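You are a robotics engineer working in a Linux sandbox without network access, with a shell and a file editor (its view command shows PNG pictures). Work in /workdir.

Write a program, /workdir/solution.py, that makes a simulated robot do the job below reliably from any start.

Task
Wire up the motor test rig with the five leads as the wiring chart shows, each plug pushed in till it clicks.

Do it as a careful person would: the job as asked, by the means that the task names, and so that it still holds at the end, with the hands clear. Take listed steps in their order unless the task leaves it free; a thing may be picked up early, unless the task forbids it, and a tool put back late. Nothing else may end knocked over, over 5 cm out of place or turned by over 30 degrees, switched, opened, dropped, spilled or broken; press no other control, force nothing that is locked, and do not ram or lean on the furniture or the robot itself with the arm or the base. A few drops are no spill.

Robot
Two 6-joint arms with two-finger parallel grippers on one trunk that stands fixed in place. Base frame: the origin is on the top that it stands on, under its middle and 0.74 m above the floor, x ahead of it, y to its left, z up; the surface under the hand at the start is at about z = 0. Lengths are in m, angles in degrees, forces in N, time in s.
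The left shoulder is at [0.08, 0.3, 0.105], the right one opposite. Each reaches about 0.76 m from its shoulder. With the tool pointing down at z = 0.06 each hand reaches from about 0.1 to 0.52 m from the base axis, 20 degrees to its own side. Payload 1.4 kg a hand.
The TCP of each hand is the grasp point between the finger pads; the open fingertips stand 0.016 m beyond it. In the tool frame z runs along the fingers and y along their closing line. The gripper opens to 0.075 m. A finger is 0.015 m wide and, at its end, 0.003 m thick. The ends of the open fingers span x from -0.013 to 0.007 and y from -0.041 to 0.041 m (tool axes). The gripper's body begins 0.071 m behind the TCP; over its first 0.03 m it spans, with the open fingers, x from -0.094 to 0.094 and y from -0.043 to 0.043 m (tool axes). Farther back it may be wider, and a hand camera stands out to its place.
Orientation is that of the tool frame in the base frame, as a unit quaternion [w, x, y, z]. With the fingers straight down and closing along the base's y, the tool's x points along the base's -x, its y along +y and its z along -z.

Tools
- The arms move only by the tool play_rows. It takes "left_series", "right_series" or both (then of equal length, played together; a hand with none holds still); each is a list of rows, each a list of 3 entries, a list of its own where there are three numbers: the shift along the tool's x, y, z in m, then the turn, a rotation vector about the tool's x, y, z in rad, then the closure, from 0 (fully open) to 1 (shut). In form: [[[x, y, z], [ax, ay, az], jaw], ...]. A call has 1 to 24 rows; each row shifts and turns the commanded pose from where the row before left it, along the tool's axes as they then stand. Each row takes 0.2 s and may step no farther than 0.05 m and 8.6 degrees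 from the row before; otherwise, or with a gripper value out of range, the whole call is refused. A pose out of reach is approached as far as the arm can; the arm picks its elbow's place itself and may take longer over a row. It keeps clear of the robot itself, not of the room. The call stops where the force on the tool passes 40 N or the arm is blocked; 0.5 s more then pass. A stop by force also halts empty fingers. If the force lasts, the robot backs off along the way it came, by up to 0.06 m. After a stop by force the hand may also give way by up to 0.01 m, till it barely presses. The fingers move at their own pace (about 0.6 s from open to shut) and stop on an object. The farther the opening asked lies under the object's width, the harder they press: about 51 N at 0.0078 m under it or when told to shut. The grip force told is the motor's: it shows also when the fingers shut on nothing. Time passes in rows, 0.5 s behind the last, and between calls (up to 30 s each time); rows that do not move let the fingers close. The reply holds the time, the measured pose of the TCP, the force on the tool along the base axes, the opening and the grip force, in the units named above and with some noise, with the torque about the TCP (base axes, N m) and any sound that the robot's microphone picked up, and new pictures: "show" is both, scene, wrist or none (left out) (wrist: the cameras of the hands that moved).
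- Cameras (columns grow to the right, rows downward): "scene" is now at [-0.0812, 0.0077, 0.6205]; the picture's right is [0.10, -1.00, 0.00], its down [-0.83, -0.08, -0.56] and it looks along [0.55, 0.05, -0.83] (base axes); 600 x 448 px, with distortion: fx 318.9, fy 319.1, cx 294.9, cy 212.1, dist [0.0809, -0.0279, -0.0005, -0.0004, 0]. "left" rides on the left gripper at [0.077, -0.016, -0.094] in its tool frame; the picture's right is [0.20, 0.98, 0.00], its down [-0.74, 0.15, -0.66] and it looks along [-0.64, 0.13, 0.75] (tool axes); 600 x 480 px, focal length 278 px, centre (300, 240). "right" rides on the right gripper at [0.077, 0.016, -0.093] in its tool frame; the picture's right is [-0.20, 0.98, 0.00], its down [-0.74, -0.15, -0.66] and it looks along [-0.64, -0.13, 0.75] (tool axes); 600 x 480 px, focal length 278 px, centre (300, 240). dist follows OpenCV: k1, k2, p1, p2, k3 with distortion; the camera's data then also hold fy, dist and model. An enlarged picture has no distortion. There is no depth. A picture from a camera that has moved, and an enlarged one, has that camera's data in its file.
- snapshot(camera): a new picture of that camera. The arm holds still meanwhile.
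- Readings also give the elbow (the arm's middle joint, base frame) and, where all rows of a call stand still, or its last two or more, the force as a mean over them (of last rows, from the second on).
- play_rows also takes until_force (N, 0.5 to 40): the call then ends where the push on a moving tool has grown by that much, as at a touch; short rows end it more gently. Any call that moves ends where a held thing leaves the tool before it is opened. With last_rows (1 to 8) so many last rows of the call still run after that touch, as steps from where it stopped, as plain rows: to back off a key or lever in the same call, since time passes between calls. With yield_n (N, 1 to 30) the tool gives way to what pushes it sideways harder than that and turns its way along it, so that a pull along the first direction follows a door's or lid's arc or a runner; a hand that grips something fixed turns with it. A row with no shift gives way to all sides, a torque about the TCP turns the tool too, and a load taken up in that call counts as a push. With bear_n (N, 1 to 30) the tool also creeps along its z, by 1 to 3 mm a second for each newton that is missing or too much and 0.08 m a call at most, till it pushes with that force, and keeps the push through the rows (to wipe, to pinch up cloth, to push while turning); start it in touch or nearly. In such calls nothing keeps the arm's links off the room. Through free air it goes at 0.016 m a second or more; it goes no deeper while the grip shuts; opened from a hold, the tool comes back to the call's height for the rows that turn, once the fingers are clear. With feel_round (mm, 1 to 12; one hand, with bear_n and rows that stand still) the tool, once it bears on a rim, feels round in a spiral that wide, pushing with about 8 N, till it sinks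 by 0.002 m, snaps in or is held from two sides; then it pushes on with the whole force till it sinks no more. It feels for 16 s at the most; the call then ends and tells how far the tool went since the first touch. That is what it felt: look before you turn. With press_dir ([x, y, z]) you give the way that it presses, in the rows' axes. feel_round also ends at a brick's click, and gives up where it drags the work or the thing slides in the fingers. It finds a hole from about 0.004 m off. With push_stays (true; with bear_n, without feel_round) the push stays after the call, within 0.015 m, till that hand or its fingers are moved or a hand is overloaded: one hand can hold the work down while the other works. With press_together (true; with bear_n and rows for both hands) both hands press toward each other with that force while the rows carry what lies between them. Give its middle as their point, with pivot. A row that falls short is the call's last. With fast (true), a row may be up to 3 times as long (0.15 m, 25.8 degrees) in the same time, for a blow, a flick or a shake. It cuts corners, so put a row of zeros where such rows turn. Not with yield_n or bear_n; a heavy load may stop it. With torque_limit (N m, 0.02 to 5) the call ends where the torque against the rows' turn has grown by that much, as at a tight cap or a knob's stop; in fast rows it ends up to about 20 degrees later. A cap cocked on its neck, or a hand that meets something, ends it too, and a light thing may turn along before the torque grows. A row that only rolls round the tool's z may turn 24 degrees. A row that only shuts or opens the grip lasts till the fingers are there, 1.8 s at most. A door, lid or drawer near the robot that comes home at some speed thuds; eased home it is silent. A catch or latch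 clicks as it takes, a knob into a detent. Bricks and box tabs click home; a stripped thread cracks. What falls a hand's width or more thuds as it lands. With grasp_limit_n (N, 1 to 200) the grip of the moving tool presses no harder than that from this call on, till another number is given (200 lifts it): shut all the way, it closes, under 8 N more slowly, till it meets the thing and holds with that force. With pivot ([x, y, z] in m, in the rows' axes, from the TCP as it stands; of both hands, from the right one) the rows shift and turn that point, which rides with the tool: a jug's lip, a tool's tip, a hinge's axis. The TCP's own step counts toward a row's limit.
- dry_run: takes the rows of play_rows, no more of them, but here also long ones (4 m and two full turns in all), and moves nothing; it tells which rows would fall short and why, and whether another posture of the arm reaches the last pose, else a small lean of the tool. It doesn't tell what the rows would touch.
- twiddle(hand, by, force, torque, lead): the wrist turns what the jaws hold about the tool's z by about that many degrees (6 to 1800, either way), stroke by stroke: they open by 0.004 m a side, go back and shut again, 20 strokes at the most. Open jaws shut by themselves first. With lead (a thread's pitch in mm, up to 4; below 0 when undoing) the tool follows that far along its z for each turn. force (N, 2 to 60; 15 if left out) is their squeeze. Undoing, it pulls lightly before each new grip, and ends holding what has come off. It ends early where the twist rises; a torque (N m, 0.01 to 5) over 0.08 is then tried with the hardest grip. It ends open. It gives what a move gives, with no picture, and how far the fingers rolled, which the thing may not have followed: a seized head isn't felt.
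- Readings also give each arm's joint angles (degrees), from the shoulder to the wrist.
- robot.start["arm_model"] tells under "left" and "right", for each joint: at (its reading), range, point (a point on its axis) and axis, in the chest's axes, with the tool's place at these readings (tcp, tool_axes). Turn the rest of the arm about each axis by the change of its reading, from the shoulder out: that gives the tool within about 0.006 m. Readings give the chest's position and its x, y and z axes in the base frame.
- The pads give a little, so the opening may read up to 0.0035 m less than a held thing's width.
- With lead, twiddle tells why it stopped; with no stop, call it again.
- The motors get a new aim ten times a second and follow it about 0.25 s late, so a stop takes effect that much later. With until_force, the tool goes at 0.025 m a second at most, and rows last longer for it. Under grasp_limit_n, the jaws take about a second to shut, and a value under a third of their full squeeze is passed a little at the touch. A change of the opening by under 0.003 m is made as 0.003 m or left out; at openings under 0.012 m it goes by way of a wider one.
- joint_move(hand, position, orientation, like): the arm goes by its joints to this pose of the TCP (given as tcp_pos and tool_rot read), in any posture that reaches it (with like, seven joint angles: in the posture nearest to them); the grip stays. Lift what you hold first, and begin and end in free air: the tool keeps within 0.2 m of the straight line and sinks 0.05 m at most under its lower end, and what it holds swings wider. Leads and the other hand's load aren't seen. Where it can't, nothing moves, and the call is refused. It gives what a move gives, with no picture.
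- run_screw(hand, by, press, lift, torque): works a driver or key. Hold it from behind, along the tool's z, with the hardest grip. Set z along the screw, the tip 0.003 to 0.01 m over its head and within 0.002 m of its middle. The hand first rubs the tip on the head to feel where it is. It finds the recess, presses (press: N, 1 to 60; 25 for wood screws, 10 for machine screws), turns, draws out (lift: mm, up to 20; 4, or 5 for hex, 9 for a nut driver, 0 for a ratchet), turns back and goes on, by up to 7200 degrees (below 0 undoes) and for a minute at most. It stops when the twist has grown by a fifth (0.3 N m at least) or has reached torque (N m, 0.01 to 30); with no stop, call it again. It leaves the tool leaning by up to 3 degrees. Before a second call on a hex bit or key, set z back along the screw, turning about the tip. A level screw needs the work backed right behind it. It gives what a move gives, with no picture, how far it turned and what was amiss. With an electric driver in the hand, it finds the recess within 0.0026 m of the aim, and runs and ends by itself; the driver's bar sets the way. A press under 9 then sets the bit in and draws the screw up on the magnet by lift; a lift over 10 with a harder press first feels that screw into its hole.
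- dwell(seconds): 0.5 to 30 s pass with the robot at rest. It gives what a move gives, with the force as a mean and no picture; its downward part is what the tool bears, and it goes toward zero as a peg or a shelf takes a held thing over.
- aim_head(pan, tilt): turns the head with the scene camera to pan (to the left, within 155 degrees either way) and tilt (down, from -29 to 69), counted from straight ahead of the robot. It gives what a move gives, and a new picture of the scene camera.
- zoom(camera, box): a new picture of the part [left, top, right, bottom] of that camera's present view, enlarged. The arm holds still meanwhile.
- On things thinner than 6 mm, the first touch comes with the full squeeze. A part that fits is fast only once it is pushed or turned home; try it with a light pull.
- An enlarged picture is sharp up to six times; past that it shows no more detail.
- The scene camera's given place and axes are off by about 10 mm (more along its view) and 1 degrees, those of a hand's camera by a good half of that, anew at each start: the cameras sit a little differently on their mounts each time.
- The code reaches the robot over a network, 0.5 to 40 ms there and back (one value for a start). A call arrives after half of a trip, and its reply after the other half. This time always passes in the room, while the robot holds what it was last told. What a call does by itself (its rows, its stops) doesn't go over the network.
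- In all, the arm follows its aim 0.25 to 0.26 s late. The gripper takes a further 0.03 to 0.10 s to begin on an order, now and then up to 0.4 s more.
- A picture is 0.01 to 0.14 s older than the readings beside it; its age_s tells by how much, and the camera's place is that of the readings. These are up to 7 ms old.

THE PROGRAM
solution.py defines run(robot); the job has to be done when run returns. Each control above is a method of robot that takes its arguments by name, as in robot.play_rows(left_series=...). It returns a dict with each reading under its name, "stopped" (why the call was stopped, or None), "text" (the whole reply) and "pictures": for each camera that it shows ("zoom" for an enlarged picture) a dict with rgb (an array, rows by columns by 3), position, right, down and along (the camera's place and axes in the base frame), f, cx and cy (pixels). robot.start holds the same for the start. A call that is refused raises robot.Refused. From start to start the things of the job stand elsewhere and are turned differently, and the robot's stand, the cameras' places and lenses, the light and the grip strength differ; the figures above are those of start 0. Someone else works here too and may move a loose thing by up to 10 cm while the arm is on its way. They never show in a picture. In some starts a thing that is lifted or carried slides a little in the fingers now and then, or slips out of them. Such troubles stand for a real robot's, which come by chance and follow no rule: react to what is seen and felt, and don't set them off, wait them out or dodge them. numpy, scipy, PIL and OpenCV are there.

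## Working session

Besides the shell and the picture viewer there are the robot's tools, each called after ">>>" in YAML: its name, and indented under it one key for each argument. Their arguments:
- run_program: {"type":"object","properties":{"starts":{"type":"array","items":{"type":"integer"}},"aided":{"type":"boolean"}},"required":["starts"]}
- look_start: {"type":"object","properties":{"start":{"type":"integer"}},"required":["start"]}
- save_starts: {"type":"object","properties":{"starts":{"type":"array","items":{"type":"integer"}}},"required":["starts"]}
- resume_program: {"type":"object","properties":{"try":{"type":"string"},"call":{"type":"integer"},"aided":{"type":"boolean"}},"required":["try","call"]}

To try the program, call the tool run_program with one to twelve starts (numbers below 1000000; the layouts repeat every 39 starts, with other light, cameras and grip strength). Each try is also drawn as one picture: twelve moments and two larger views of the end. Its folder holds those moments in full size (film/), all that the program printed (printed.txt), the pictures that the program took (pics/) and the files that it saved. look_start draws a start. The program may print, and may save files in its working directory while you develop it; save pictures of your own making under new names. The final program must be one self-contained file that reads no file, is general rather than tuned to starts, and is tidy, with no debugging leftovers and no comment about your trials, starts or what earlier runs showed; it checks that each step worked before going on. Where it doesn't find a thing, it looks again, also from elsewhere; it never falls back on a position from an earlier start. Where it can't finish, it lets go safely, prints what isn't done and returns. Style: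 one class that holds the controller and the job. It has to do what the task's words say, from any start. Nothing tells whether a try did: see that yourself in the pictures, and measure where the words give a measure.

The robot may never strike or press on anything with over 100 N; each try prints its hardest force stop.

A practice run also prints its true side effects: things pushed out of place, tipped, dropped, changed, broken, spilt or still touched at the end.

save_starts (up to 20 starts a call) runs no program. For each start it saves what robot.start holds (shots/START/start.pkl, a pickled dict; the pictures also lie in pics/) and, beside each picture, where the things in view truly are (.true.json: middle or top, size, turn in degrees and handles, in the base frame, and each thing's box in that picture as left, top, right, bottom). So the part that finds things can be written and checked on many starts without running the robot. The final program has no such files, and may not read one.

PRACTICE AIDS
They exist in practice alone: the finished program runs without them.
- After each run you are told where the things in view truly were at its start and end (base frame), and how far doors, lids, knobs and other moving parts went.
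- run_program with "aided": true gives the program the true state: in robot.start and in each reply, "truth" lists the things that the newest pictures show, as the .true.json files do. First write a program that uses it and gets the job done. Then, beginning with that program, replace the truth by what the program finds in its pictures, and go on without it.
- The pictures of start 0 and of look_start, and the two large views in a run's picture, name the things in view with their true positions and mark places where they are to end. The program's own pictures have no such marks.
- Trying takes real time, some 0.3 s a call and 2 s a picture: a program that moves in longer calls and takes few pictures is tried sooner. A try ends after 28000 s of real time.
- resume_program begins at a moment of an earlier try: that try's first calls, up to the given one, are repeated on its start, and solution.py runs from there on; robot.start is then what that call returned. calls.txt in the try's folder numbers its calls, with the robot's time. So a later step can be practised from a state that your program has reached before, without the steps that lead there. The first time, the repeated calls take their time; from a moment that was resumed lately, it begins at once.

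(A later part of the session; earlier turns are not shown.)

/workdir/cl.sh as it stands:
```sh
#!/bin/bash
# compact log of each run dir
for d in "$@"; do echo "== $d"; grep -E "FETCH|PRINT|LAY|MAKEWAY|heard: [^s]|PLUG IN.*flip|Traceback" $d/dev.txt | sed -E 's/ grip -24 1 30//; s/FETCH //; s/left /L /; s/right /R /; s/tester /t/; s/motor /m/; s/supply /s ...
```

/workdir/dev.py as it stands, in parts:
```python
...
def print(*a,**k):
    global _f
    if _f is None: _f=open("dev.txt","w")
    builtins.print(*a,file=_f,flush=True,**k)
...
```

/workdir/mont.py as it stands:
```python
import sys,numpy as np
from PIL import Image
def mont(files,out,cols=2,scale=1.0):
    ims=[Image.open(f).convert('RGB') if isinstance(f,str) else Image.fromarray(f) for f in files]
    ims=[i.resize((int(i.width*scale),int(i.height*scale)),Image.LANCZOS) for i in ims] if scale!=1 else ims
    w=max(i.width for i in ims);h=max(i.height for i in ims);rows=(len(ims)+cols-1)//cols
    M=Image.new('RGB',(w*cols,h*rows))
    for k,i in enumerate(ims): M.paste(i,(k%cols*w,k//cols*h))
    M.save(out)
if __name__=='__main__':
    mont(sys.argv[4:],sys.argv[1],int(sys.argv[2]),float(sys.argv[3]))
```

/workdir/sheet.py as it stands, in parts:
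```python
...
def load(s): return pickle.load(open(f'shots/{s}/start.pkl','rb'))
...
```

>>> run_program:
  starts: [43,47,48,49,50,51,53,54,55,56,57,58]
  aided: true

```text
start 43: the program ran to its end; ended at 536 s after 516 calls; force stops 0; side effects: none; picture: runs/043_start43/film.png
truly, at the start (base frame, m): yellow lead middle [0.207, 0.261, 0.003]; yellow plug middle [0.285, 0.323, 0.006], turned -67.0 degrees; yellow plug middle [0.306, 0.275, 0.006], turned -67.0 degrees; orange lead middle [0.229, 0.156, 0.003]; orange plug middle [0.328, 0.164, 0.006], turned -100.0 degrees; orange plug middle [0.319, 0.113, 0.006], turned -100.0 degrees; white lead middle [0.261, 0.009, 0.004]; white plug middle [0.336, 0.066, 0.005], turned -72.0 degrees; white plug middle [0.367, 0.016, 0.005], turned -77.0 degrees; blue lead middle [0.266, -0.024, 0.004]; blue plug middle [0.369, -0.055, 0.006], turned -115.0 degrees; blue plug middle [0.331, -0.084, 0.006], turned -113.0 degrees; red lead middle [0.207, -0.157, 0.003]; red plug middle [0.307, -0.158, 0.006], turned -106.0 degrees; red plug middle [0.293, -0.208, 0.006], turned -106.0 degrees; scrap tray middle [0.357, -0.37, 0.015], turned -90.0 degrees
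truly, at the end (base frame, m): yellow lead middle [0.29, 0.234, 0.018]; yellow plug middle [0.384, 0.285, 0.036], turned -90.0 degrees; yellow plug middle [0.384, 0.182, 0.036], turned -90.0 degrees; orange lead middle [0.315, -0.013, 0.029]; orange plug middle [0.384, -0.122, 0.036], turned -90.0 degrees; orange plug middle [0.384, 0.093, 0.036], turned -90.0 degrees; white lead middle [0.29, 0.016, 0.017]; white plug middle [0.384, 0.06, 0.036], turned -90.0 degrees; white plug middle [0.384, -0.032, 0.036], turned -90.0 degrees; blue lead middle [0.304, 0.041, 0.022]; blue plug middle [0.384, 0.149, 0.036], turned -89.0 degrees; blue plug middle [0.384, -0.066, 0.036], turned -90.0 degrees; red lead middle [0.309, 0.01, 0.036]; red plug middle [0.384, -0.094, 0.036], turned -91.0 degrees; red plug middle [0.384, 0.121, 0.036], turned -90.0 degrees; wheel nut middle [0.347, -0.55, 0.094], turned -90.0 degrees
seated 10 calls 516 setbacks 1

start 47: the program ran to its end; ended at 571 s after 534 calls; force stops 0; side effects: none; picture: runs/043_start47/film.png
truly, at the start (base frame, m): yellow lead middle [0.225, 0.226, 0.003]; yellow plug middle [0.325, 0.232, 0.006], turned -102.0 degrees; yellow plug middle [0.314, 0.181, 0.006], turned -102.0 degrees; orange lead middle [0.231, 0.109, 0.004]; orange plug middle [0.333, 0.133, 0.006], turned -89.0 degrees; orange plug middle [0.321, 0.08, 0.006], turned -90.0 degrees; white lead middle [0.201, 0.04, 0.004]; white plug middle [0.29, 0.015, 0.005], turned -124.0 degrees; white plug middle [0.28, -0.03, 0.005], turned -119.0 degrees; blue lead middle [0.203, -0.082, 0.003]; blue plug middle [0.301, -0.102, 0.006], turned -117.0 degrees; blue plug middle [0.278, -0.148, 0.006], turned -117.0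 degrees; red lead middle [0.206, -0.287, 0.003]; red plug middle [0.28, -0.22, 0.006], turned -63.0 degrees; red plug middle [0.304, -0.266, 0.006], turned -63.0 degrees; scrap tray middle [0.357, -0.42, 0.015], turned -90.0 degrees
truly, at the end (base frame, m): yellow lead middle [0.29, 0.184, 0.018]; yellow plug middle [0.384, 0.235, 0.036], turned -90.0 degrees; yellow plug middle [0.384, 0.132, 0.036], turned -90.0 degrees; orange lead middle [0.316, -0.063, 0.024]; orange plug middle [0.383, -0.172, 0.036], turned -92.0 degrees; orange plug middle [0.384, 0.043, 0.036], turned -89.0 degrees; white lead middle [0.29, -0.031, 0.019]; white plug middle [0.384, 0.01, 0.036], turned -90.0 degrees; white plug middle [0.384, -0.082, 0.036], turned -90.0 degrees; blue lead middle [0.305, -0.011, 0.017]; blue plug middle [0.384, 0.099, 0.036], turned -89.0 degrees; blue plug middle [0.384, -0.116, 0.036], turned -91.0 degrees; red lead middle [0.308, -0.04, 0.032]; red plug middle [0.384, -0.144, 0.036], turned -91.0 degrees; red plug middle [0.384, 0.071, 0.036], turned -90.0 degrees; wheel nut middle [0.347, -0.6, 0.094], turned -90.0 degrees
seated 10 calls 534 setbacks 0

start 48: the program ran to its end; ended at 456 s after 432 calls; force stops 0; side effects: none; picture: runs/043_start48/film.png
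truly, at the start (base frame, m): yellow lead middle [0.229, 0.202, 0.003]; yellow plug middle [0.313, 0.255, 0.006], turned -73.0 degrees; yellow plug middle [0.329, 0.205, 0.006], turned -73.0 degrees; orange lead middle [0.2, 0.118, 0.003]; orange plug middle [0.298, 0.136, 0.006], turned -95.0 degrees; orange plug middle [0.294, 0.084, 0.006], turned -95.0 degrees; white lead middle [0.258, -0.019, 0.003]; white plug middle [0.349, 0.024, 0.005], turned -80.0 degrees; white plug middle [0.358, -0.027, 0.005], turned -80.0 degrees; blue lead middle [0.194, -0.12, 0.003]; blue plug middle [0.273, -0.059, 0.006], turned -67.0 degrees; blue plug middle [0.293, -0.107, 0.006], turned -67.0 degrees; red lead middle [0.235, -0.213, 0.003]; red plug middle [0.335, -0.2, 0.006], turned -98.0 degrees; red plug middle [0.327, -0.252, 0.006], turned -98.0 degrees; scrap tray middle [0.357, -0.42, 0.015], turned -90.0 degrees
truly, at the end (base frame, m): yellow lead middle [0.29, 0.184, 0.018]; yellow plug middle [0.384, 0.235, 0.036], turned -91.0 degrees; yellow plug middle [0.384, 0.132, 0.036], turned -90.0 degrees; orange lead middle [0.314, -0.063, 0.029]; orange plug middle [0.384, -0.172, 0.036], turned -91.0 degrees; orange plug middle [0.384, 0.043, 0.036], turned -89.0 degrees; white lead middle [0.29, -0.034, 0.018]; white plug middle [0.384, 0.01, 0.036], turned -90.0 degrees; white plug middle [0.384, -0.082, 0.036], turned -90.0 degrees; blue lead middle [0.304, -0.009, 0.022]; blue plug middle [0.384, 0.099, 0.036], turned -90.0 degrees; blue plug middle [0.384, -0.116, 0.036], turned -90.0 degrees; red lead middle [0.309, -0.04, 0.035]; red plug middle [0.384, -0.144, 0.036], turned -90.0 degrees; red plug middle [0.384, 0.071, 0.036], turned -90.0 degrees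; wheel nut middle [0.347, -0.6, 0.094], turned -90.0 degrees
seated 10 calls 432 setbacks 2

start 49: the program ran to its end; ended at 452 s after 431 calls; force stops 0; side effects: none; picture: runs/043_start49/film.png
truly, at the start (base frame, m): yellow lead middle [0.2, 0.254, 0.003]; yellow plug middle [0.296, 0.284, 0.006], turned -88.0 degrees; yellow plug middle [0.298, 0.232, 0.006], turned -88.0 degrees; orange lead middle [0.207, 0.168, 0.003]; orange plug middle [0.305, 0.188, 0.006], turned -93.0 degrees; orange plug middle [0.302, 0.136, 0.006], turned -93.0 degrees; white lead middle [0.24, 0.031, 0.003]; white plug middle [0.32, 0.092, 0.005], turned -69.0 degrees; white plug middle [0.339, 0.043, 0.005], turned -68.0 degrees; blue lead middle [0.215, -0.047, 0.004]; blue plug middle [0.308, -0.014, 0.006], turned -84.0 degrees; blue plug middle [0.315, -0.064, 0.006], turned -87.0 degrees; red lead middle [0.247, -0.178, 0.003]; red plug middle [0.347, -0.183, 0.006], turned -108.0 degrees; red plug middle [0.331, -0.232, 0.006], turned -108.0 degrees; scrap tray middle [0.357, -0.37, 0.015], turned -90.0 degrees
truly, at the end (base frame, m): yellow lead middle [0.29, 0.234, 0.018]; yellow plug middle [0.384, 0.285, 0.036], turned -90.0 degrees; yellow plug middle [0.384, 0.182, 0.036], turned -90.0 degrees; orange lead middle [0.314, -0.012, 0.031]; orange plug middle [0.384, -0.122, 0.036], turned -90.0 degrees; orange plug middle [0.384, 0.093, 0.036], turned -89.0 degrees; white lead middle [0.29, 0.013, 0.017]; white plug middle [0.384, 0.06, 0.036], turned -90.0 degrees; white plug middle [0.384, -0.032, 0.036], turned -90.0 degrees; blue lead middle [0.303, 0.041, 0.023]; blue plug middle [0.384, 0.149, 0.036], turned -89.0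 degrees; blue plug middle [0.384, -0.066, 0.036], turned -91.0 degrees; red lead middle [0.309, 0.01, 0.034]; red plug middle [0.384, -0.094, 0.036], turned -90.0 degrees; red plug middle [0.384, 0.121, 0.036], turned -89.0 degrees; wheel nut middle [0.347, -0.55, 0.094], turned -90.0 degrees
seated 10 calls 431 setbacks 0

start 50: the program ran to its end; ended at 719 s after 851 calls; force stops 0; side effects: none; picture: runs/043_start50/film.png
truly, at the start (base frame, m): yellow lead middle [0.253, 0.214, 0.003]; yellow plug middle [0.335, 0.27, 0.006], turned -71.0 degrees; yellow plug middle [0.352, 0.221, 0.006], turned -71.0 degrees; orange lead middle [0.212, 0.072, 0.004]; orange plug middle [0.311, 0.057, 0.006], turned -114.0 degrees; orange plug middle [0.288, 0.008, 0.006], turned -115.0 degrees; white lead middle [0.246, -0.007, 0.003]; white plug middle [0.343, 0.019, 0.005], turned -91.0 degrees; white plug middle [0.343, -0.033, 0.005], turned -90.0 degrees; blue lead middle [0.19, -0.093, 0.003]; blue plug middle [0.287, -0.066, 0.006], turned -90.0 degrees; blue plug middle [0.287, -0.118, 0.006], turned -90.0 degrees; red lead middle [0.26, -0.231, 0.003]; red plug middle [0.352, -0.193, 0.006], turned -83.0 degrees; red plug middle [0.359, -0.245, 0.006], turned -83.0 degrees; scrap tray middle [0.357, -0.42, 0.015], turned -90.0 degrees
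truly, at the end (base frame, m): yellow lead middle [0.29, 0.184, 0.018]; yellow plug middle [0.384, 0.235, 0.036], turned -90.0 degrees; yellow plug middle [0.384, 0.132, 0.036], turned -90.0 degrees; orange lead middle [0.3, 0.002, 0.028]; orange plug middle [0.384, 0.043, 0.036], turned -91.0 degrees; orange plug middle [0.405, -0.027, 0.007], turned -91.0 degrees; white lead middle [0.29, -0.03, 0.019]; white plug middle [0.384, 0.01, 0.036], turned -90.0 degrees; white plug middle [0.384, -0.082, 0.036], turned -90.0 degrees; blue lead middle [0.325, -0.013, 0.032]; blue plug middle [0.383, 0.098, 0.036], turned -87.0 degrees; blue plug middle [0.384, -0.116, 0.036], turned -90.0 degrees; red lead middle [0.309, -0.041, 0.028]; red plug middle [0.384, -0.144, 0.036], turned -91.0 degrees; red plug middle [0.384, 0.071, 0.036], turned -90.0 degrees; wheel nut middle [0.347, -0.6, 0.094], turned -90.0 degrees
seated 9 calls 851 setbacks 9

start 51: the program ran to its end; ended at 496 s after 802 calls; force stops 0; side effects: none; picture: runs/043_start51/film.png
truly, at the start (base frame, m): yellow lead middle [0.192, 0.246, 0.003]; yellow plug middle [0.291, 0.241, 0.006], turned -108.0 degrees; yellow plug middle [0.276, 0.191, 0.006], turned -108.0 degrees; orange lead middle [0.223, 0.042, 0.003]; orange plug middle [0.285, 0.12, 0.006], turned -53.0 degrees; orange plug middle [0.316, 0.078, 0.006], turned -53.0 degrees; white lead middle [0.216, -0.046, 0.004]; white plug middle [0.308, 0.005, 0.005], turned -74.0 degrees; white plug middle [0.311, -0.046, 0.005], turned -73.0 degrees; blue lead middle [0.243, -0.107, 0.004]; blue plug middle [0.341, -0.086, 0.006], turned -93.0 degrees; blue plug middle [0.338, -0.139, 0.006], turned -94.0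 degrees; red lead middle [0.203, -0.248, 0.003]; red plug middle [0.298, -0.218, 0.006], turned -88.0 degrees; red plug middle [0.3, -0.27, 0.006], turned -88.0 degrees; scrap tray middle [0.357, -0.42, 0.015], turned -90.0 degrees
truly, at the end (base frame, m): yellow lead middle [0.192, 0.246, 0.003]; yellow plug middle [0.291, 0.241, 0.006], turned -108.0 degrees; yellow plug middle [0.276, 0.191, 0.006], turned -108.0 degrees; orange lead middle [0.314, -0.061, 0.03]; orange plug middle [0.383, -0.172, 0.036], turned -90.0 degrees; orange plug middle [0.384, 0.043, 0.036], turned -90.0 degrees; white lead middle [0.307, -0.049, 0.02]; white plug middle [0.384, -0.082, 0.036], turned -90.0 degrees; white plug middle [0.384, 0.01, 0.036], turned -90.0 degrees; blue lead middle [0.306, -0.009, 0.017]; blue plug middle [0.383, 0.099, 0.035], turned -90.0 degrees; blue plug middle [0.384, -0.116, 0.036], turned -90.0 degrees; red lead middle [0.31, -0.038, 0.03]; red plug middle [0.384, -0.144, 0.036], turned -90.0 degrees; red plug middle [0.384, 0.071, 0.036], turned -90.0 degrees; wheel nut middle [0.347, -0.6, 0.094], turned -90.0 degrees
seated 8 calls 802 setbacks 8

start 53: the program ran to its end; ended at 507 s after 471 calls; force stops 0; side effects: none; picture: runs/043_start53/film.png
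truly, at the start (base frame, m): yellow lead middle [0.253, 0.315, 0.003]; yellow plug middle [0.35, 0.289, 0.006], turned -120.0 degrees; yellow plug middle [0.324, 0.244, 0.006], turned -119.0 degrees; orange lead middle [0.206, 0.1, 0.003]; orange plug middle [0.295, 0.142, 0.006], turned -79.0 degrees; orange plug middle [0.305, 0.091, 0.006], turned -79.0 degrees; white lead middle [0.184, 0.005, 0.003]; white plug middle [0.277, 0.044, 0.005], turned -82.0 degrees; white plug middle [0.283, -0.007, 0.005], turned -85.0 degrees; blue lead middle [0.147, -0.086, 0.003]; blue plug middle [0.238, -0.066, 0.006], turned -92.0 degrees; blue plug middle [0.248, -0.101, 0.006], turned -88.0 degrees; red lead middle [0.279, -0.282, 0.003]; red plug middle [0.353, -0.216, 0.006], turned -63.0 degrees; red plug middle [0.376, -0.262, 0.006], turned -63.0 degrees; scrap tray middle [0.357, -0.42, 0.015], turned -90.0 degrees
truly, at the end (base frame, m): yellow lead middle [0.29, 0.184, 0.019]; yellow plug middle [0.384, 0.235, 0.036], turned -90.0 degrees; yellow plug middle [0.384, 0.132, 0.036], turned -90.0 degrees; orange lead middle [0.314, -0.063, 0.03]; orange plug middle [0.384, -0.172, 0.036], turned -91.0 degrees; orange plug middle [0.384, 0.043, 0.036], turned -90.0 degrees; white lead middle [0.29, -0.034, 0.017]; white plug middle [0.384, 0.01, 0.036], turned -90.0 degrees; white plug middle [0.384, -0.082, 0.036], turned -90.0 degrees; blue lead middle [0.304, -0.009, 0.021]; blue plug middle [0.384, 0.099, 0.036], turned -90.0 degrees; blue plug middle [0.384, -0.116, 0.036], turned -91.0 degrees; red lead middle [0.308, -0.039, 0.033]; red plug middle [0.384, -0.144, 0.036], turned -92.0 degrees; red plug middle [0.384, 0.071, 0.036], turned -90.0 degrees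; wheel nut middle [0.347, -0.6, 0.094], turned -90.0 degrees
seated 10 calls 471 setbacks 1

start 54: the program ran to its end; ended at 442 s after 400 calls; force stops 0; side effects: none; picture: runs/043_start54/film.png
truly, at the start (base frame, m): yellow lead middle [0.244, 0.207, 0.003]; yellow plug middle [0.307, 0.284, 0.006], turned -54.0 degrees; yellow plug middle [0.337, 0.242, 0.006], turned -54.0 degrees; orange lead middle [0.221, 0.112, 0.003]; orange plug middle [0.321, 0.119, 0.006], turned -100.0 degrees; orange plug middle [0.311, 0.068, 0.006], turned -100.0 degrees; white lead middle [0.236, 0.006, 0.004]; white plug middle [0.337, 0.02, 0.005], turned -114.0 degrees; white plug middle [0.315, -0.028, 0.005], turned -114.0 degrees; blue lead middle [0.148, -0.028, 0.004]; blue plug middle [0.245, -0.002, 0.006], turned -90.0 degrees; blue plug middle [0.245, -0.055, 0.006], turned -90.0 degrees; red lead middle [0.177, -0.165, 0.003]; red plug middle [0.261, -0.11, 0.006], turned -72.0 degrees; red plug middle [0.277, -0.16, 0.006], turned -72.0 degrees; scrap tray middle [0.357, -0.42, 0.015], turned -90.0 degrees
truly, at the end (base frame, m): yellow lead middle [0.29, 0.183, 0.018]; yellow plug middle [0.384, 0.235, 0.036], turned -90.0 degrees; yellow plug middle [0.384, 0.132, 0.036], turned -90.0 degrees; orange lead middle [0.309, -0.064, 0.032]; orange plug middle [0.384, -0.172, 0.036], turned -91.0 degrees; orange plug middle [0.384, 0.043, 0.036], turned -90.0 degrees; white lead middle [0.306, -0.055, 0.028]; white plug middle [0.384, 0.01, 0.036], turned -90.0 degrees; white plug middle [0.384, -0.082, 0.036], turned -90.0 degrees; blue lead middle [0.305, -0.008, 0.017]; blue plug middle [0.384, 0.099, 0.036], turned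 -89.0 degrees; blue plug middle [0.384, -0.116, 0.036], turned -90.0 degrees; red lead middle [0.304, -0.038, 0.021]; red plug middle [0.384, 0.071, 0.036], turned -90.0 degrees; red plug middle [0.384, -0.144, 0.036], turned -91.0 degrees; wheel nut middle [0.347, -0.6, 0.094], turned -90.0 degrees
seated 10 calls 400 setbacks 0

start 55: the program ran to its end; ended at 452 s after 439 calls; force stops 0; side effects: none; picture: runs/043_start55/film.png
truly, at the start (base frame, m): yellow lead middle [0.255, 0.292, 0.003]; yellow plug middle [0.354, 0.288, 0.006], turned -107.0 degrees; yellow plug middle [0.339, 0.238, 0.006], turned -107.0 degrees; orange lead middle [0.251, 0.107, 0.003]; orange plug middle [0.325, 0.173, 0.006], turned -63.0 degrees; orange plug middle [0.348, 0.126, 0.006], turned -63.0 degrees; white lead middle [0.23, -0.03, 0.003]; white plug middle [0.316, 0.022, 0.005], turned -74.0 degrees; white plug middle [0.33, -0.028, 0.005], turned -74.0 degrees; blue lead middle [0.173, -0.086, 0.004]; blue plug middle [0.271, -0.089, 0.006], turned -107.0 degrees; blue plug middle [0.26, -0.14, 0.006], turned -109.0 degrees; red lead middle [0.238, -0.26, 0.003]; red plug middle [0.319, -0.202, 0.006], turned -69.0 degrees; red plug middle [0.338, -0.25, 0.006], turned -69.0 degrees; scrap tray middle [0.357, -0.42, 0.015], turned -90.0 degrees
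truly, at the end (base frame, m): yellow lead middle [0.29, 0.184, 0.018]; yellow plug middle [0.384, 0.235, 0.036], turned -90.0 degrees; yellow plug middle [0.384, 0.132, 0.036], turned -90.0 degrees; orange lead middle [0.315, -0.063, 0.031]; orange plug middle [0.384, -0.172, 0.036], turned -90.0 degrees; orange plug middle [0.384, 0.043, 0.036], turned -90.0 degrees; white lead middle [0.29, -0.034, 0.017]; white plug middle [0.384, 0.01, 0.036], turned -90.0 degrees; white plug middle [0.384, -0.082, 0.036], turned -90.0 degrees; blue lead middle [0.303, -0.01, 0.024]; blue plug middle [0.384, 0.099, 0.036], turned -90.0 degrees; blue plug middle [0.384, -0.116, 0.036], turned -91.0 degrees; red lead middle [0.31, -0.04, 0.034]; red plug middle [0.384, -0.144, 0.036], turned -90.0 degrees; red plug middle [0.384, 0.071, 0.036], turned -90.0 degrees; wheel nut middle [0.347, -0.6, 0.094], turned -90.0 degrees
seated 10 calls 439 setbacks 0

start 56: the program ran to its end; ended at 484 s after 439 calls; force stops 0; side effects: none; picture: runs/043_start56/film.png
truly, at the start (base frame, m): yellow lead middle [0.19, 0.272, 0.003]; yellow plug middle [0.287, 0.245, 0.006], turned -120.0 degrees; yellow plug middle [0.261, 0.201, 0.006], turned -120.0 degrees; orange lead middle [0.206, 0.114, 0.005]; orange plug middle [0.291, 0.151, 0.006], turned -86.0 degrees; orange plug middle [0.311, 0.106, 0.006], turned -83.0 degrees; white lead middle [0.222, 0.082, 0.003]; white plug middle [0.316, 0.046, 0.005], turned -126.0 degrees; white plug middle [0.285, 0.004, 0.005], turned -125.0 degrees; blue lead middle [0.239, -0.088, 0.003]; blue plug middle [0.338, -0.073, 0.006], turned -96.0 degrees; blue plug middle [0.333, -0.124, 0.006], turned -96.0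 degrees; red lead middle [0.242, -0.254, 0.003]; red plug middle [0.341, -0.239, 0.006], turned -97.0 degrees; red plug middle [0.335, -0.291, 0.006], turned -97.0 degrees; scrap tray middle [0.357, -0.42, 0.015], turned -90.0 degrees
truly, at the end (base frame, m): yellow lead middle [0.29, 0.183, 0.018]; yellow plug middle [0.384, 0.235, 0.036], turned -90.0 degrees; yellow plug middle [0.384, 0.132, 0.036], turned -90.0 degrees; orange lead middle [0.313, -0.061, 0.036]; orange plug middle [0.383, -0.172, 0.036], turned -91.0 degrees; orange plug middle [0.384, 0.043, 0.036], turned -90.0 degrees; white lead middle [0.29, -0.032, 0.02]; white plug middle [0.384, 0.01, 0.036], turned -90.0 degrees; white plug middle [0.384, -0.082, 0.036], turned -90.0 degrees; blue lead middle [0.316, -0.016, 0.025]; blue plug middle [0.384, 0.099, 0.036], turned -89.0 degrees; blue plug middle [0.384, -0.116, 0.036], turned -90.0 degrees; red lead middle [0.308, -0.041, 0.035]; red plug middle [0.384, -0.144, 0.036], turned -90.0 degrees; red plug middle [0.384, 0.071, 0.036], turned -90.0 degrees; wheel nut middle [0.347, -0.6, 0.094], turned -90.0 degrees
seated 10 calls 439 setbacks 1

start 57: the program ran to its end; ended at 1202 s after 1651 calls; force stops 0; side effects: none; picture: runs/043_start57/film.png
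truly, at the start (base frame, m): yellow lead middle [0.168, 0.169, 0.004]; yellow plug middle [0.256, 0.229, 0.006], turned -67.0 degrees; yellow plug middle [0.262, 0.174, 0.006], turned -68.0 degrees; orange lead middle [0.201, 0.104, 0.004]; orange plug middle [0.3, 0.104, 0.006], turned -104.0 degrees; orange plug middle [0.288, 0.054, 0.006], turned -105.0 degrees; white lead middle [0.188, -0.031, 0.003]; white plug middle [0.277, 0.015, 0.005], turned -77.0 degrees; white plug middle [0.289, -0.036, 0.005], turned -78.0 degrees; blue lead middle [0.166, -0.113, 0.003]; blue plug middle [0.262, -0.082, 0.006], turned -87.0 degrees; blue plug middle [0.263, -0.134, 0.006], turned -88.0 degrees; red lead middle [0.279, -0.253, 0.003]; red plug middle [0.377, -0.233, 0.006], turned -94.0 degrees; red plug middle [0.374, -0.285, 0.006], turned -94.0 degrees; scrap tray middle [0.307, -0.42, 0.015], turned -90.0 degrees
truly, at the end (base frame, m): yellow lead middle [0.254, 0.108, 0.02]; yellow plug middle [0.258, 0.206, 0.011], turned 144.0 degrees; yellow plug middle [0.334, 0.132, 0.036], turned 90.0 degrees; orange lead middle [0.263, 0.02, 0.031]; orange plug middle [0.251, -0.023, 0.009], turned -118.0 degrees; orange plug middle [0.332, 0.043, 0.035], turned -92.0 degrees; white lead middle [0.24, -0.039, 0.016]; white plug middle [0.334, 0.01, 0.035], turned -90.0 degrees; white plug middle [0.334, -0.082, 0.036], turned -90.0 degrees; blue lead middle [0.212, -0.052, 0.013]; blue plug middle [0.247, 0.049, 0.025], turned -61.0 degrees; blue plug middle [0.334, -0.116, 0.036], turned -90.0 degrees; red lead middle [0.26, -0.025, 0.037]; red plug middle [0.333, -0.143, 0.036], turned -93.0 degrees; red plug middle [0.333, 0.071, 0.037], turned -89.0 degrees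; wheel nut middle [0.297, -0.6, 0.094], turned -90.0 degrees
seated 6 calls 1651 setbacks 22

start 58: the program ran to its end; ended at 627 s after 676 calls; force stops 0; side effects: none; picture: runs/043_start58/film.png
truly, at the start (base frame, m): yellow lead middle [0.191, 0.192, 0.003]; yellow plug middle [0.29, 0.18, 0.006], turned -112.0 degrees; yellow plug middle [0.271, 0.131, 0.006], turned -112.0 degrees; orange lead middle [0.244, 0.064, 0.003]; orange plug middle [0.336, 0.102, 0.006], turned -82.0 degrees; orange plug middle [0.343, 0.051, 0.006], turned -83.0 degrees; white lead middle [0.214, 0.012, 0.004]; white plug middle [0.313, 0.011, 0.005], turned -107.0 degrees; white plug middle [0.299, -0.048, 0.005], turned -114.0 degrees; blue lead middle [0.226, -0.091, 0.003]; blue plug middle [0.326, -0.09, 0.006], turned -104.0 degrees; blue plug middle [0.313, -0.14, 0.006], turned -104.0 degrees; red lead middle [0.236, -0.334, 0.003]; red plug middle [0.307, -0.264, 0.006], turned -60.0 degrees; red plug middle [0.333, -0.309, 0.006], turned -60.0 degrees; scrap tray middle [0.357, -0.47, 0.015], turned -90.0 degrees
truly, at the end (base frame, m): yellow lead middle [0.29, 0.134, 0.019]; yellow plug middle [0.384, 0.185, 0.036], turned -90.0 degrees; yellow plug middle [0.384, 0.082, 0.036], turned -90.0 degrees; orange lead middle [0.311, -0.113, 0.03]; orange plug middle [0.384, -0.222, 0.036], turned -91.0 degrees; orange plug middle [0.384, -0.007, 0.036], turned -90.0 degrees; white lead middle [0.292, -0.077, 0.019]; white plug middle [0.384, -0.04, 0.036], turned -90.0 degrees; white plug middle [0.384, -0.132, 0.036], turned -90.0 degrees; blue lead middle [0.305, -0.063, 0.019]; blue plug middle [0.384, 0.049, 0.036],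 turned -90.0 degrees; blue plug middle [0.384, -0.166, 0.036], turned -90.0 degrees; red lead middle [0.323, -0.068, 0.024]; red plug middle [0.384, -0.194, 0.036], turned -90.0 degrees; red plug middle [0.384, 0.021, 0.036], turned -89.0 degrees; scrap tray middle [0.357, -0.47, 0.015], turned -90.0 degrees
seated 10 calls 676 setbacks 1
```

```bash
cd /workdir; H=60 ./cl.sh runs/043_start{50,51}; H=75 W=50 ./cl.sh runs/043_start57; grep -h RSS runs/043*/dev.txt | tr '\n' ' '; python3 mont.py m.png 4 0.5 $(ls runs/043_start50/dbg/*_top.jpg | head -20)
```

```text
== runs/043_start50
WAY| 30 L o(-95,-67,-25) grip -68 1 30 mC|>(-144,-72,-48)| 115 R w(-68,-101,-21) mS| 124 !fingers did not close on the white plug| 134 L w(-82,-78,-30) tS|WAY| 167 L o(-136,-85,-65) mC|>(-136,-64,-58)| 228 R w(-46,-116,-18) mS|WAY| 276 L o(-75,-19,-41) mC|>(-96,-8,-26)| 352 R b(-96,-189,1) mA| 383 L b(-70,-105,34) tA| 414 R r(-31,-263,8) mB| 445 R r(-27,-317,-19) tB|flip| 484 L o(-90,-7,-20) tC| 541 R o(-139,-109,-67) grip -56 -1 30 mC|>(-96,-232,-60)| 566 R o(-105,-235,-73) grip -24 1 15 mC|>(-32,-112,-25)| 589 R o(-18,-114,-23) mC| 598 !fingers did not close on the orange plug| 610 L y(-32,153,19) tP| 646 L y(-50,203,36) sO| 699 !a orange plug is not in sight| 723 !a orange plug is not in sight| 747 !a orange plug is not in sight| 771 !a orange plug is not in sight| 795 !a orange plug is not in sight| 819 !a orange plug is not in sight| 843 !a orange plug is not in sight| 851 !not plugged in: mC|
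== runs/043_start51
WAY| 30 R w(-72,-115,18) mS|>(-48,-112,3)|WAY| 49 L o(-69,13,37) tC|>(-112,-8,22)| 67 R b(-44,-211,-4) mA|WAY| 98 L o(-105,-11,21) tC|>(-120,-24,3)| 116 L b(-40,-156,-7) tA| 147 L w(-77,57,37) grip -2 -1 0 mS|>(-32,-64,19)| 172 R w(-24,-65,-13) mS| 207 R w(-60,44,62 EDGE) tS|>(-48,-96,19 EDGE)| 231 R w(-38,-85,50) tS| 263 R o(-116,36,29) tC| 294 R o(-98,72,50) mC|flip| 325 R r(-85,-289,2) mB| 356 R r(-81,-347,-46) tB|flip| 442 !no arm can take a yellow plug| 493 !no arm can take a yellow plug| 544 !no arm can take a yellow plug| 595 !no arm can take a yellow plug| 646 !no arm can take a yellow plug| 697 !no arm can take a yellow plug| 748 !no arm can take a yellow plug| 799 !no arm can take a yellow plug| 802 !not plugged in: sO, tP|
== runs/043_start57
WAY| 30 L o(-33,31,-14) mC|>(-80,32,-1)|WAY| 48 L o(-85,-6,-18) tC|>(-112,-16,-31)| 66 R b(-70,-205,2) mA| 97 L b(-43,-131,12) tA| 128 L w(-57,-55,13) tS| 159 R w(-41,-108,3) mS| 190 L o(-109,-13,-23) tC| 223 R o(-38,45,-4) mC|flip| 264 R r(43,-303,-3) mB| 303 R r(-1,-339,-22) tB|flip| 334 R y(-175,43,106) tP| 379 L y(-42,56,69 EDGE) grip -38 -1 0 sO|>(-80,88,11)| 393 # ['heard: pop, pop']| 411 R y(-50,53,26) tP| 453 R y(-37,114,40) sO| 456 !R arm was stopped: out of reach| 457 !R arm was stopped: out of reach| 485 R y(-38,114,39) grip -50 1 30 sO|>(-56,144,28)| 556 !R arm was stopped: out of reach| 581 R y(-68,128,49) sO|>(-56,176,36 EDGE)| 652 R y(-86,138,58) sO|>(-64,104,16 EDGE)| 724 R y(-58,130,44) grip -13 1 30 sO| 725 !R arm was stopped: out of reach| 754 R y(-58,130,44) sO|>(-64,184,39 EDGE)| 825 R y(-89,145,70 EDGE) grip -13 1 30 sO| 832 !fingers did not close on the yellow plug| 834 !R arm was stopped: out of reach| 835 !R arm was stopped: out of reach| 836 !R arm was stopped: out of reach| 874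 !a yellow plug is not in sight| 896 R y(1,61,0) tP| 904 # ['heard: pop']| 948 R y(-86,142,56) sO| 957 !fingers did not close on the yellow plug|1000 R y(-88,143,59) grip -13 1 30 sO|1001 !R arm was stopped: out of reach|1022 R r(-1,-214,-1) mB|1030 # ['heard: pop']|WAY|1074 R o(-2,-242,-5) grip -50 1 30 mC|1082 !R arm was stopped: stopped in row 4 (right h|1104 R r(1,-0,0) tB|1114 # ['heard: pop']|1177 R y(-83,140,66) sO|1184 !fingers did not close on the yellow plug|1202 R o(-1,-242,-3) mC|1210 # ['heard: pop']|1216 !orange plug is not seen between the fingers|>(-48,-120,-30)|1262 R y(-83,140,66) grip -13 1 30 sO|1263 !R arm was stopped: out of reach|1287 R b(-0,-186,-3) mA|1295 # ['heard: pop']|1324 R b(-57,-45,-28) tA|1328 !blue plug is not where it was|1343 R b(-56,-46,-25) tA|1345 !blue plug is not where it was|1359 R b(-56,-46,-26) tA|1361 !blue plug is not where it was|1382 R b(-56,-46,-25) tA|1384 !blue plug is not where it was|WAY|1406 R b(-56,-46,-26) grip -13 1 30 tA|>(-144,-8,68)|
 516 RSS 193  534 RSS 194  432 RSS 193  431 RSS 194  851 RSS 198  802 RSS 193  471 RSS 194  400 RSS 193  439 RSS 195  439 RSS 196 1651 RSS 196  676 RSS 193 
```

View /workdir/m.png

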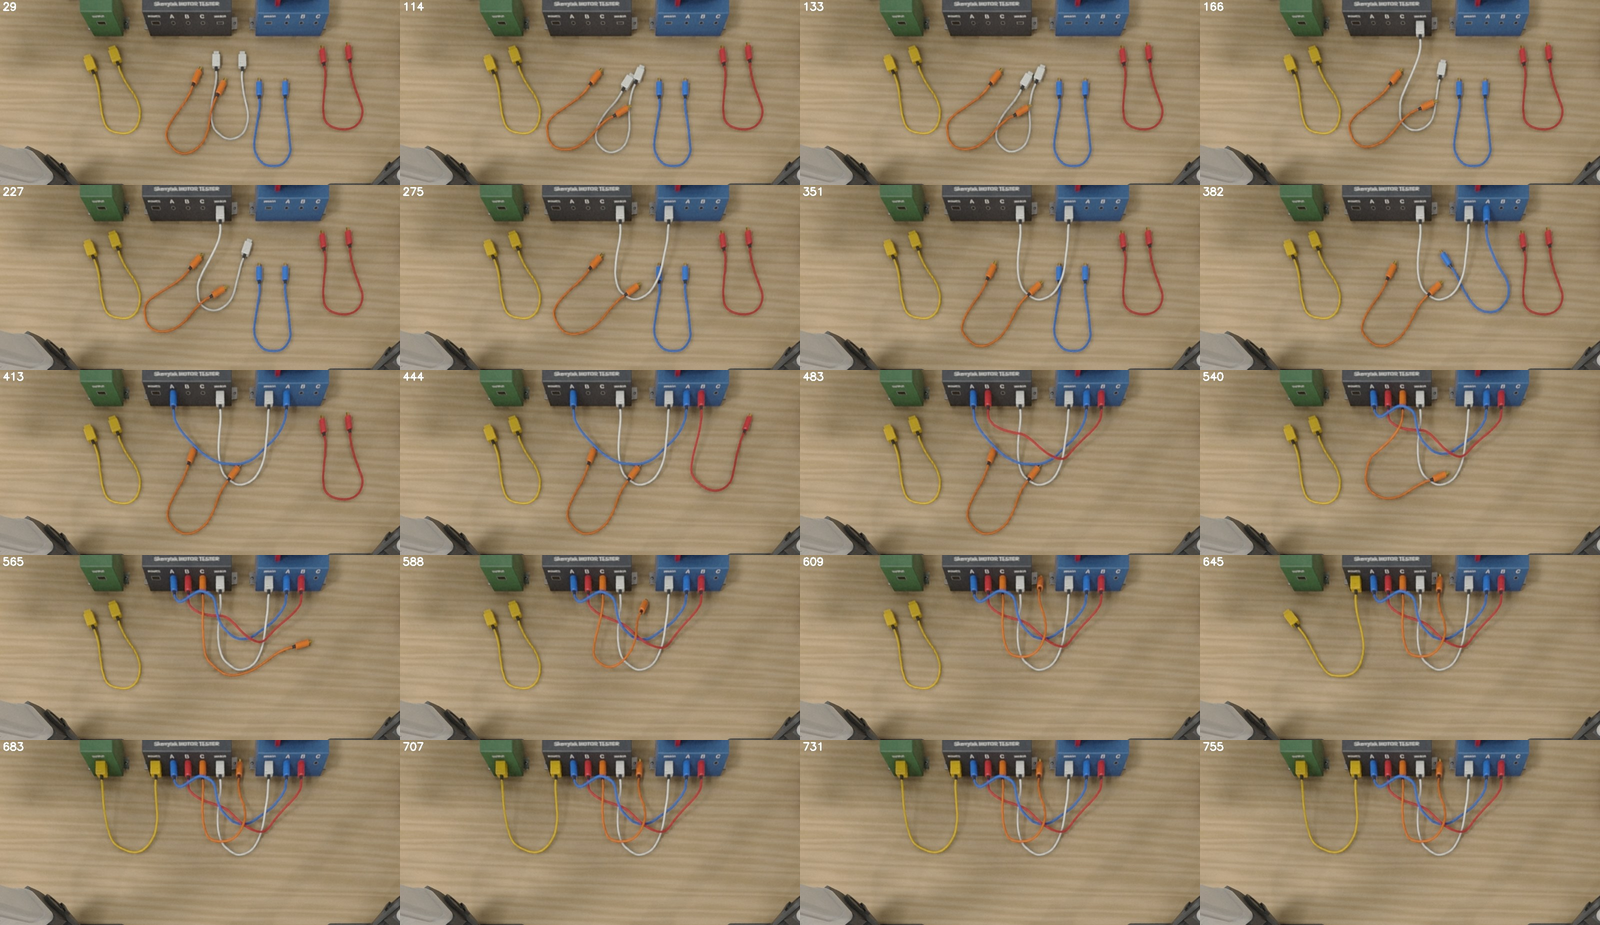

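```bash
cd /workdir; awk '$1>=385 && $1<=445' runs/043_start51/dev.txt | cut -c1-200 | head -20; sed -n '392,400p' runs/043_start51/calls.txt; python3 mont.py m.png 4 0.5 $(ls runs/043_start57/dbg/*_top.jpg | sed -n '1p;3p;9,18p') $(ls runs/043_start51/dbg/*_top.jpg | sed -n '1p;6p;14p') $(ls runs/043_start51/dbg/*_trace.jpg | sed -n '14p')
```

```text
 386     rig [396.2  72.1   3.9][ 3.4 -2.5 -4.8] rims  labels tAtBtPtS
 386    tip tester B [4.96, 0.08, 0.52] [0.6 1.2 0. ] F [-15.   -0.4  -1.4]
 387    # ['heard: snap']
 387 PUSH tester B True F [-14.2   0.2  -0.9]
 390   go right [356.3  74.1  86.2] miss [ 0.1  0.3 -9.6 -0.9  0.8  0. ] F [-0.1 -0.1 -2.1] w 23.6
 391   go right [ 270. -470.  200.] miss [ 4.  -6.1  4.8 -1.4 -1.2  0.2] F [ 1.7 -0.4  1.2] w 23.6
 391 state  real 556
 394 SURVEY seated 8 y(-92,168,-17°)0.0(-108,118,-18°)0.0
 394   plan y
 442 PRINT no arm can take a yellow plug
 442 state  real 572
 445 SURVEY seated 8 y(-92,168,-17°)0.0(-108,118,-17°)0.0
 445   plan y
392 464.1 s zoom
393 464.1 s zoom
394 464.2 s zoom
395 465.6 s dry_run
396 465.6 s dry_run
397 465.6 s dry_run
398 465.7 s dry_run
399 465.7 s dry_run
400 465.8 s dry_run
```

View /workdir/m.png

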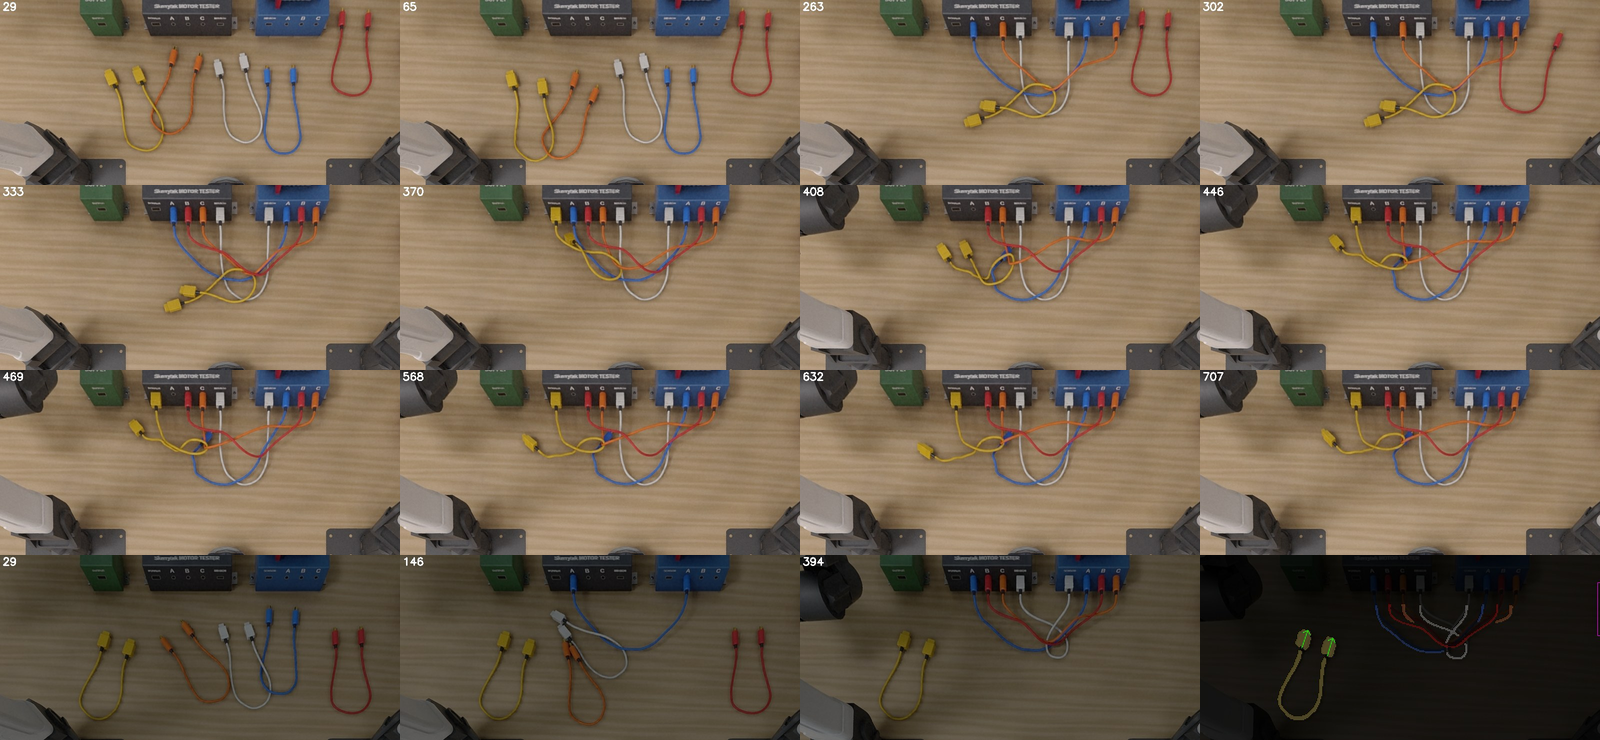

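```bash
cd /workdir; awk '$1>=147 && $1<=172' runs/043_start51/dev.txt | grep -E "go |PRINT|FETCH|LAY" | cut -c1-150 | head -14; grep "go left" runs/043_start51/dev.txt | tail -1 | cut -c1-150; sed -n '/^# Kinem/,/^# [A-Z][a-z]* [a-z]*/p' part1.py | head -5; grep -n "^def \|^# " part1.py | sed -n '18,50p' | tr '\n' ' '; python3 - <<'EOF'
from job import *
import pickle
L=pickle.load(open('tmp/layouts.pkl','rb'))
for s,(rig,found,tr) in L.items():
    out=[]
    for a,b in itertools.combinations(('yellow','orange','white','blue','red'),2):
        A,B=(tr[c][(tr[c][:,0]>-0.29)&(abs(tr[c][:,1]+.05)<.33)] for c in (a,b))
        if len(A) and len(B):
            d=cKDTree(A[:,:2]).query(B[:,:2])[0]
            if (d<0.0045).sum()>3: out.append(a[0]+b[0]+str((d<0.0045).sum()))
    if out: print(s,*out,end=' | ')
EOF
```

```text
 147 FETCH left white (-77,57,37°) grip -2 -1 0 to motor SENSOR
 149   go left [299.9 110.2  80.2] miss [-0.5  0.3  0.4 -0.3  0.2  0.6] F [0.6 0.8 0.7] w 27.6
 151   go left [305.  112.1  36.5] miss [-0.7  0.7 -0.8  0.4  0.  -0.3] F [-0.1 -0.6  1.4] w 27.6
 153   go left [304.7 115.1  20.1] miss [-1.1 -0.6  2.7 -0.1 -0.1 -0.3] F [-0.3 -0.9  3.2] w 27.6
 155   go left [304.4 117.   18.1] miss [-1.  -2.4  4.3 -0.5 -0.4 -0.6] F [-2.7 -1.   4.4] w 27.6
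 158   go left [305.5 113.7  77.4] miss [-0.6  1.1 -2.   0.5  0.6 -0. ] F [ 0.9 -0.6 -1.4] w 13.9
 160 LAY left (-32,-64,19°)
 161   go left [345.7  -4.1  23.3] miss [-0.1  0.4  3.1 -0.7 -0.1  0.4] F [ 0.   0.4 -0.2] w 13.9
 163   go left [336.9  -3.4  57.9] miss [-1.8  0.4 -4.   0.6  0.4 -0.5] F [-0.1 -0.5 -0.8] w 27.0
 165   go left [270. 470. 200.] miss [   4.1   -9.5   -9.6  -17.8 -121.3  104.9] F [ 0.6 -1.1 -0.4] w 27.0
 172 FETCH right white (-24,-65,-13°) grip -24 1 30 to motor SENSOR
 165   go left [270. 470. 200.] miss [   4.1   -9.5   -9.6  -17.8 -121.3  104.9] F [ 0.6 -1.1 -0.4] w 27.0
85:def pose(rot=np.eye(3), pos=(0, 0, 0)): 91:def shift(pos): 95:def inverse(t): 99:def apply(t, points): 103:def turn(vector): 107:def turn_of(rot): 111:def unit(v): 115:def ramp(x, low, high): 119:def nudged(start, pivot, delta): 125:def twist(start, end): 129:def waypoints(start, ends, step, angle): 139:def heading(t): 143:def levelled(t): 147:def hand_pose(pos, yaw=0.0, tilt=0.0): 152:def on_edge(plug): 156:def section(plug, colour): 161:def grip_pose(plug, colour, grip=REAR_GRIP): 169:def seat_of(socket): 173:def plug_for(socket): 177:def nose_of(colour): 181:def hand_points(opening): 189:def clearance(points, boxes): 195:# Arm kinematics 197:def make_chain(start, hand): 207:def forward(chain, joints): 218:def joints_for(chain, tool, joints): 230:def joints_within(chain, tool, joints): 239:def slack(chain, tool): 245:# Pictures 247:def find_white(bench): 253:def likeness(rgb, white, look): 271:def make_view(picture, white, correction=np.eye(4)): 280:def project(view, points): 0 yw4 ow19 | 2 yo15 | 3 ow5 | 9 yo16 | 10 yo14 | 12 ow17 | 15 yo7 | 18 yo10 | 19 ow4 | 20 yo69 ow6 | 22 yo18 | 24 yo13 | 26 yo24 | 27 yo8 | 29 yo13 | 31 yo6 | 32 yo18 | 36 ow8 | 38 yo9 | 
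```

```bash
cd /workdir; sed -n '141,262p' part1.py
```

```text
def levelled(t):
    return pose(turn(heading(t) * UP), t[:3, 3])


def hand_pose(pos, yaw=0.0, tilt=0.0):
    """Fingers down, then swung forward by tilt, in a hand that faces along yaw."""
    return pose(turn(yaw * UP) @ turn(-tilt * LEFT) @ np.diag([-1.0, 1, -1]), pos)


def on_edge(plug):
    return abs(plug[2, 1]) > 0.7


def section(plug, colour):
    """A plug's width and height as it lies."""
    return PLUGS[colour].body[[2, 1] if on_edge(plug) else [1, 2]]


def grip_pose(plug, colour, grip=REAR_GRIP):
    """Where the tool has to be to hold a plug. It follows the plug's slope as far as the hand stays off the bench."""
    slope = 0.0 if grip.on_cord else np.arcsin(plug[2, 0])
    heel = apply(levelled(plug) @ pose(turn(-slope * LEFT)), (grip.heel, 0, -section(plug, colour)[1] / 2))
    tilt = np.clip(grip.tilt + grip.way * slope, 0, REAR_GRIP.tilt + 4 * DEG)
    return hand_pose(heel, heading(plug) + np.pi * (grip.way < 0), tilt) @ shift(-HEEL)


def seat_of(socket):
    return shift((0, SOCKETS[socket][0], SOCKET_Z))


def plug_for(socket):
    return PLUGS[SOCKETS[socket][1]]


def nose_of(colour):
    return PLUGS[colour].nose[0] * AHEAD


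def hand_points(opening):
    """Points over the outside of the fingers and of the gripper's body, in the tool's frame."""
    outline = np.vstack([np.linspace(a, b, 8) for a, b in zip(FINGER, FINGER[1:])])
    fingers = [outline * (1, side * outer, 1) + side * opening / 2 * LEFT for side in (-1, 1) for outer in (0, 1)]
    body = list(itertools.product(np.linspace(-94, 94, 17), np.linspace(-45, 45, 9), (-71, -101, -131)))
    return np.vstack([*fingers, np.array(body) * MM])


def clearance(points, boxes):
    """The least distance of points from boxes that are given by their lowest and highest corners."""
    apart = np.maximum(boxes[:, 0] - points[:, None], points[:, None] - boxes[:, 1])
    return (np.linalg.norm(np.maximum(apart, 0), axis=-1) + np.minimum(apart.max(-1), 0)).min()


# Arm kinematics

def make_chain(start, hand):
    model = start["arm_model"][hand]
    chest = pose(np.array(start["chest axes"]).T, start["chest position"])
    tool = pose(Rotation.from_matrix(np.array(model["tool_axes"]).T).as_matrix(), model["tcp"])
    low, high = np.array(model["range"])[JOINTS].T * DEG
    return Record(at=np.array(model["at"])[JOINTS] * DEG, low=low + RESERVE, high=high - RESERVE,
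                  axes=unit(np.array(model["axis"])[JOINTS] @ chest[:3, :3].T),
                  points=apply(chest, np.array(model["point"])[JOINTS]), tool=chest @ tool)


def forward(chain, joints):
    """The tool's pose and Jacobian at these joint angles."""
    link, axes, points = np.eye(4), [], []
    for axis, point, rot in zip(chain.axes, chain.points, turn(chain.axes * (joints - chain.at)[:, None])):
        axes.append(link[:3, :3] @ axis)
        points.append(apply(link, point))
        link = link @ pose(rot, point - rot @ point)
    tool = link @ chain.tool
    return tool, np.vstack([np.cross(axes, tool[:3, 3] - np.array(points)).T, np.transpose(axes)])


def joints_for(chain, tool, joints):
    """Joint angles near the given ones that reach a pose, and by how much they miss it."""
    for _ in range(30):
        now, jacobian = forward(chain, joints)
        miss = twist(now, tool)
        if abs(miss).max() < 1e-6:
            break
        step = np.linalg.solve(jacobian.T @ jacobian + 1e-6 * np.eye(6), jacobian.T @ miss)
        joints = joints + step * min(1, 0.4 / abs(step).max())
    return joints, np.linalg.norm(miss)


def joints_within(chain, tool, joints):
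    """Joint angles within their range that reach a pose, or else its place with the hand turned as little as may be."""
    exact, miss = joints_for(chain, tool, joints)
    if miss < 1e-4 and (chain.low < exact).all() and (exact < chain.high).all():
        return exact
    return least_squares(lambda angles: twist(forward(chain, angles)[0], tool) * np.repeat((1, 0.03), 3),
                         np.clip(joints, chain.low + 1e-6, chain.high - 1e-6), bounds=(chain.low, chain.high)).x


def slack(chain, tool):
    """How far (rad) the joints stay within their range at a pose."""
    joints, miss = joints_for(chain, tool, chain.at)
    return np.minimum(joints - chain.low, chain.high - joints).min() if miss < 1e-4 else -1.0


# Pictures

def find_white(bench):
    """The colour that grey would have in a camera's pictures, judged from a patch that mostly shows the bench."""
    level = np.log(cv2.blur(bench.astype(np.float32), (5, 5)).reshape(-1, 3) + 6)
    return np.exp(np.median(level - level[:, 1:2], 0) - WOOD + np.percentile(level[:, 0], 65))


def likeness(rgb, white, look):
    """How much (0 to 1) colours look like a lead's colour, like brass, like black rubber or like a finger."""
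    red, green, blue = np.moveaxis((np.maximum(rgb, 0) + 4) / white, -1, 0)
    level = np.maximum(np.maximum(red, green), blue)
    chroma = (red - (green + blue) / 2 + 0.866j * (green - blue)) / level
    if look == "white":
        return ramp(abs(chroma), 0.24, 0.13) * ramp(level, 0.42, 0.58)
    if look == "grey":
        return ramp(abs(chroma), 0.24, 0.13)
    if look == "rubber":
```

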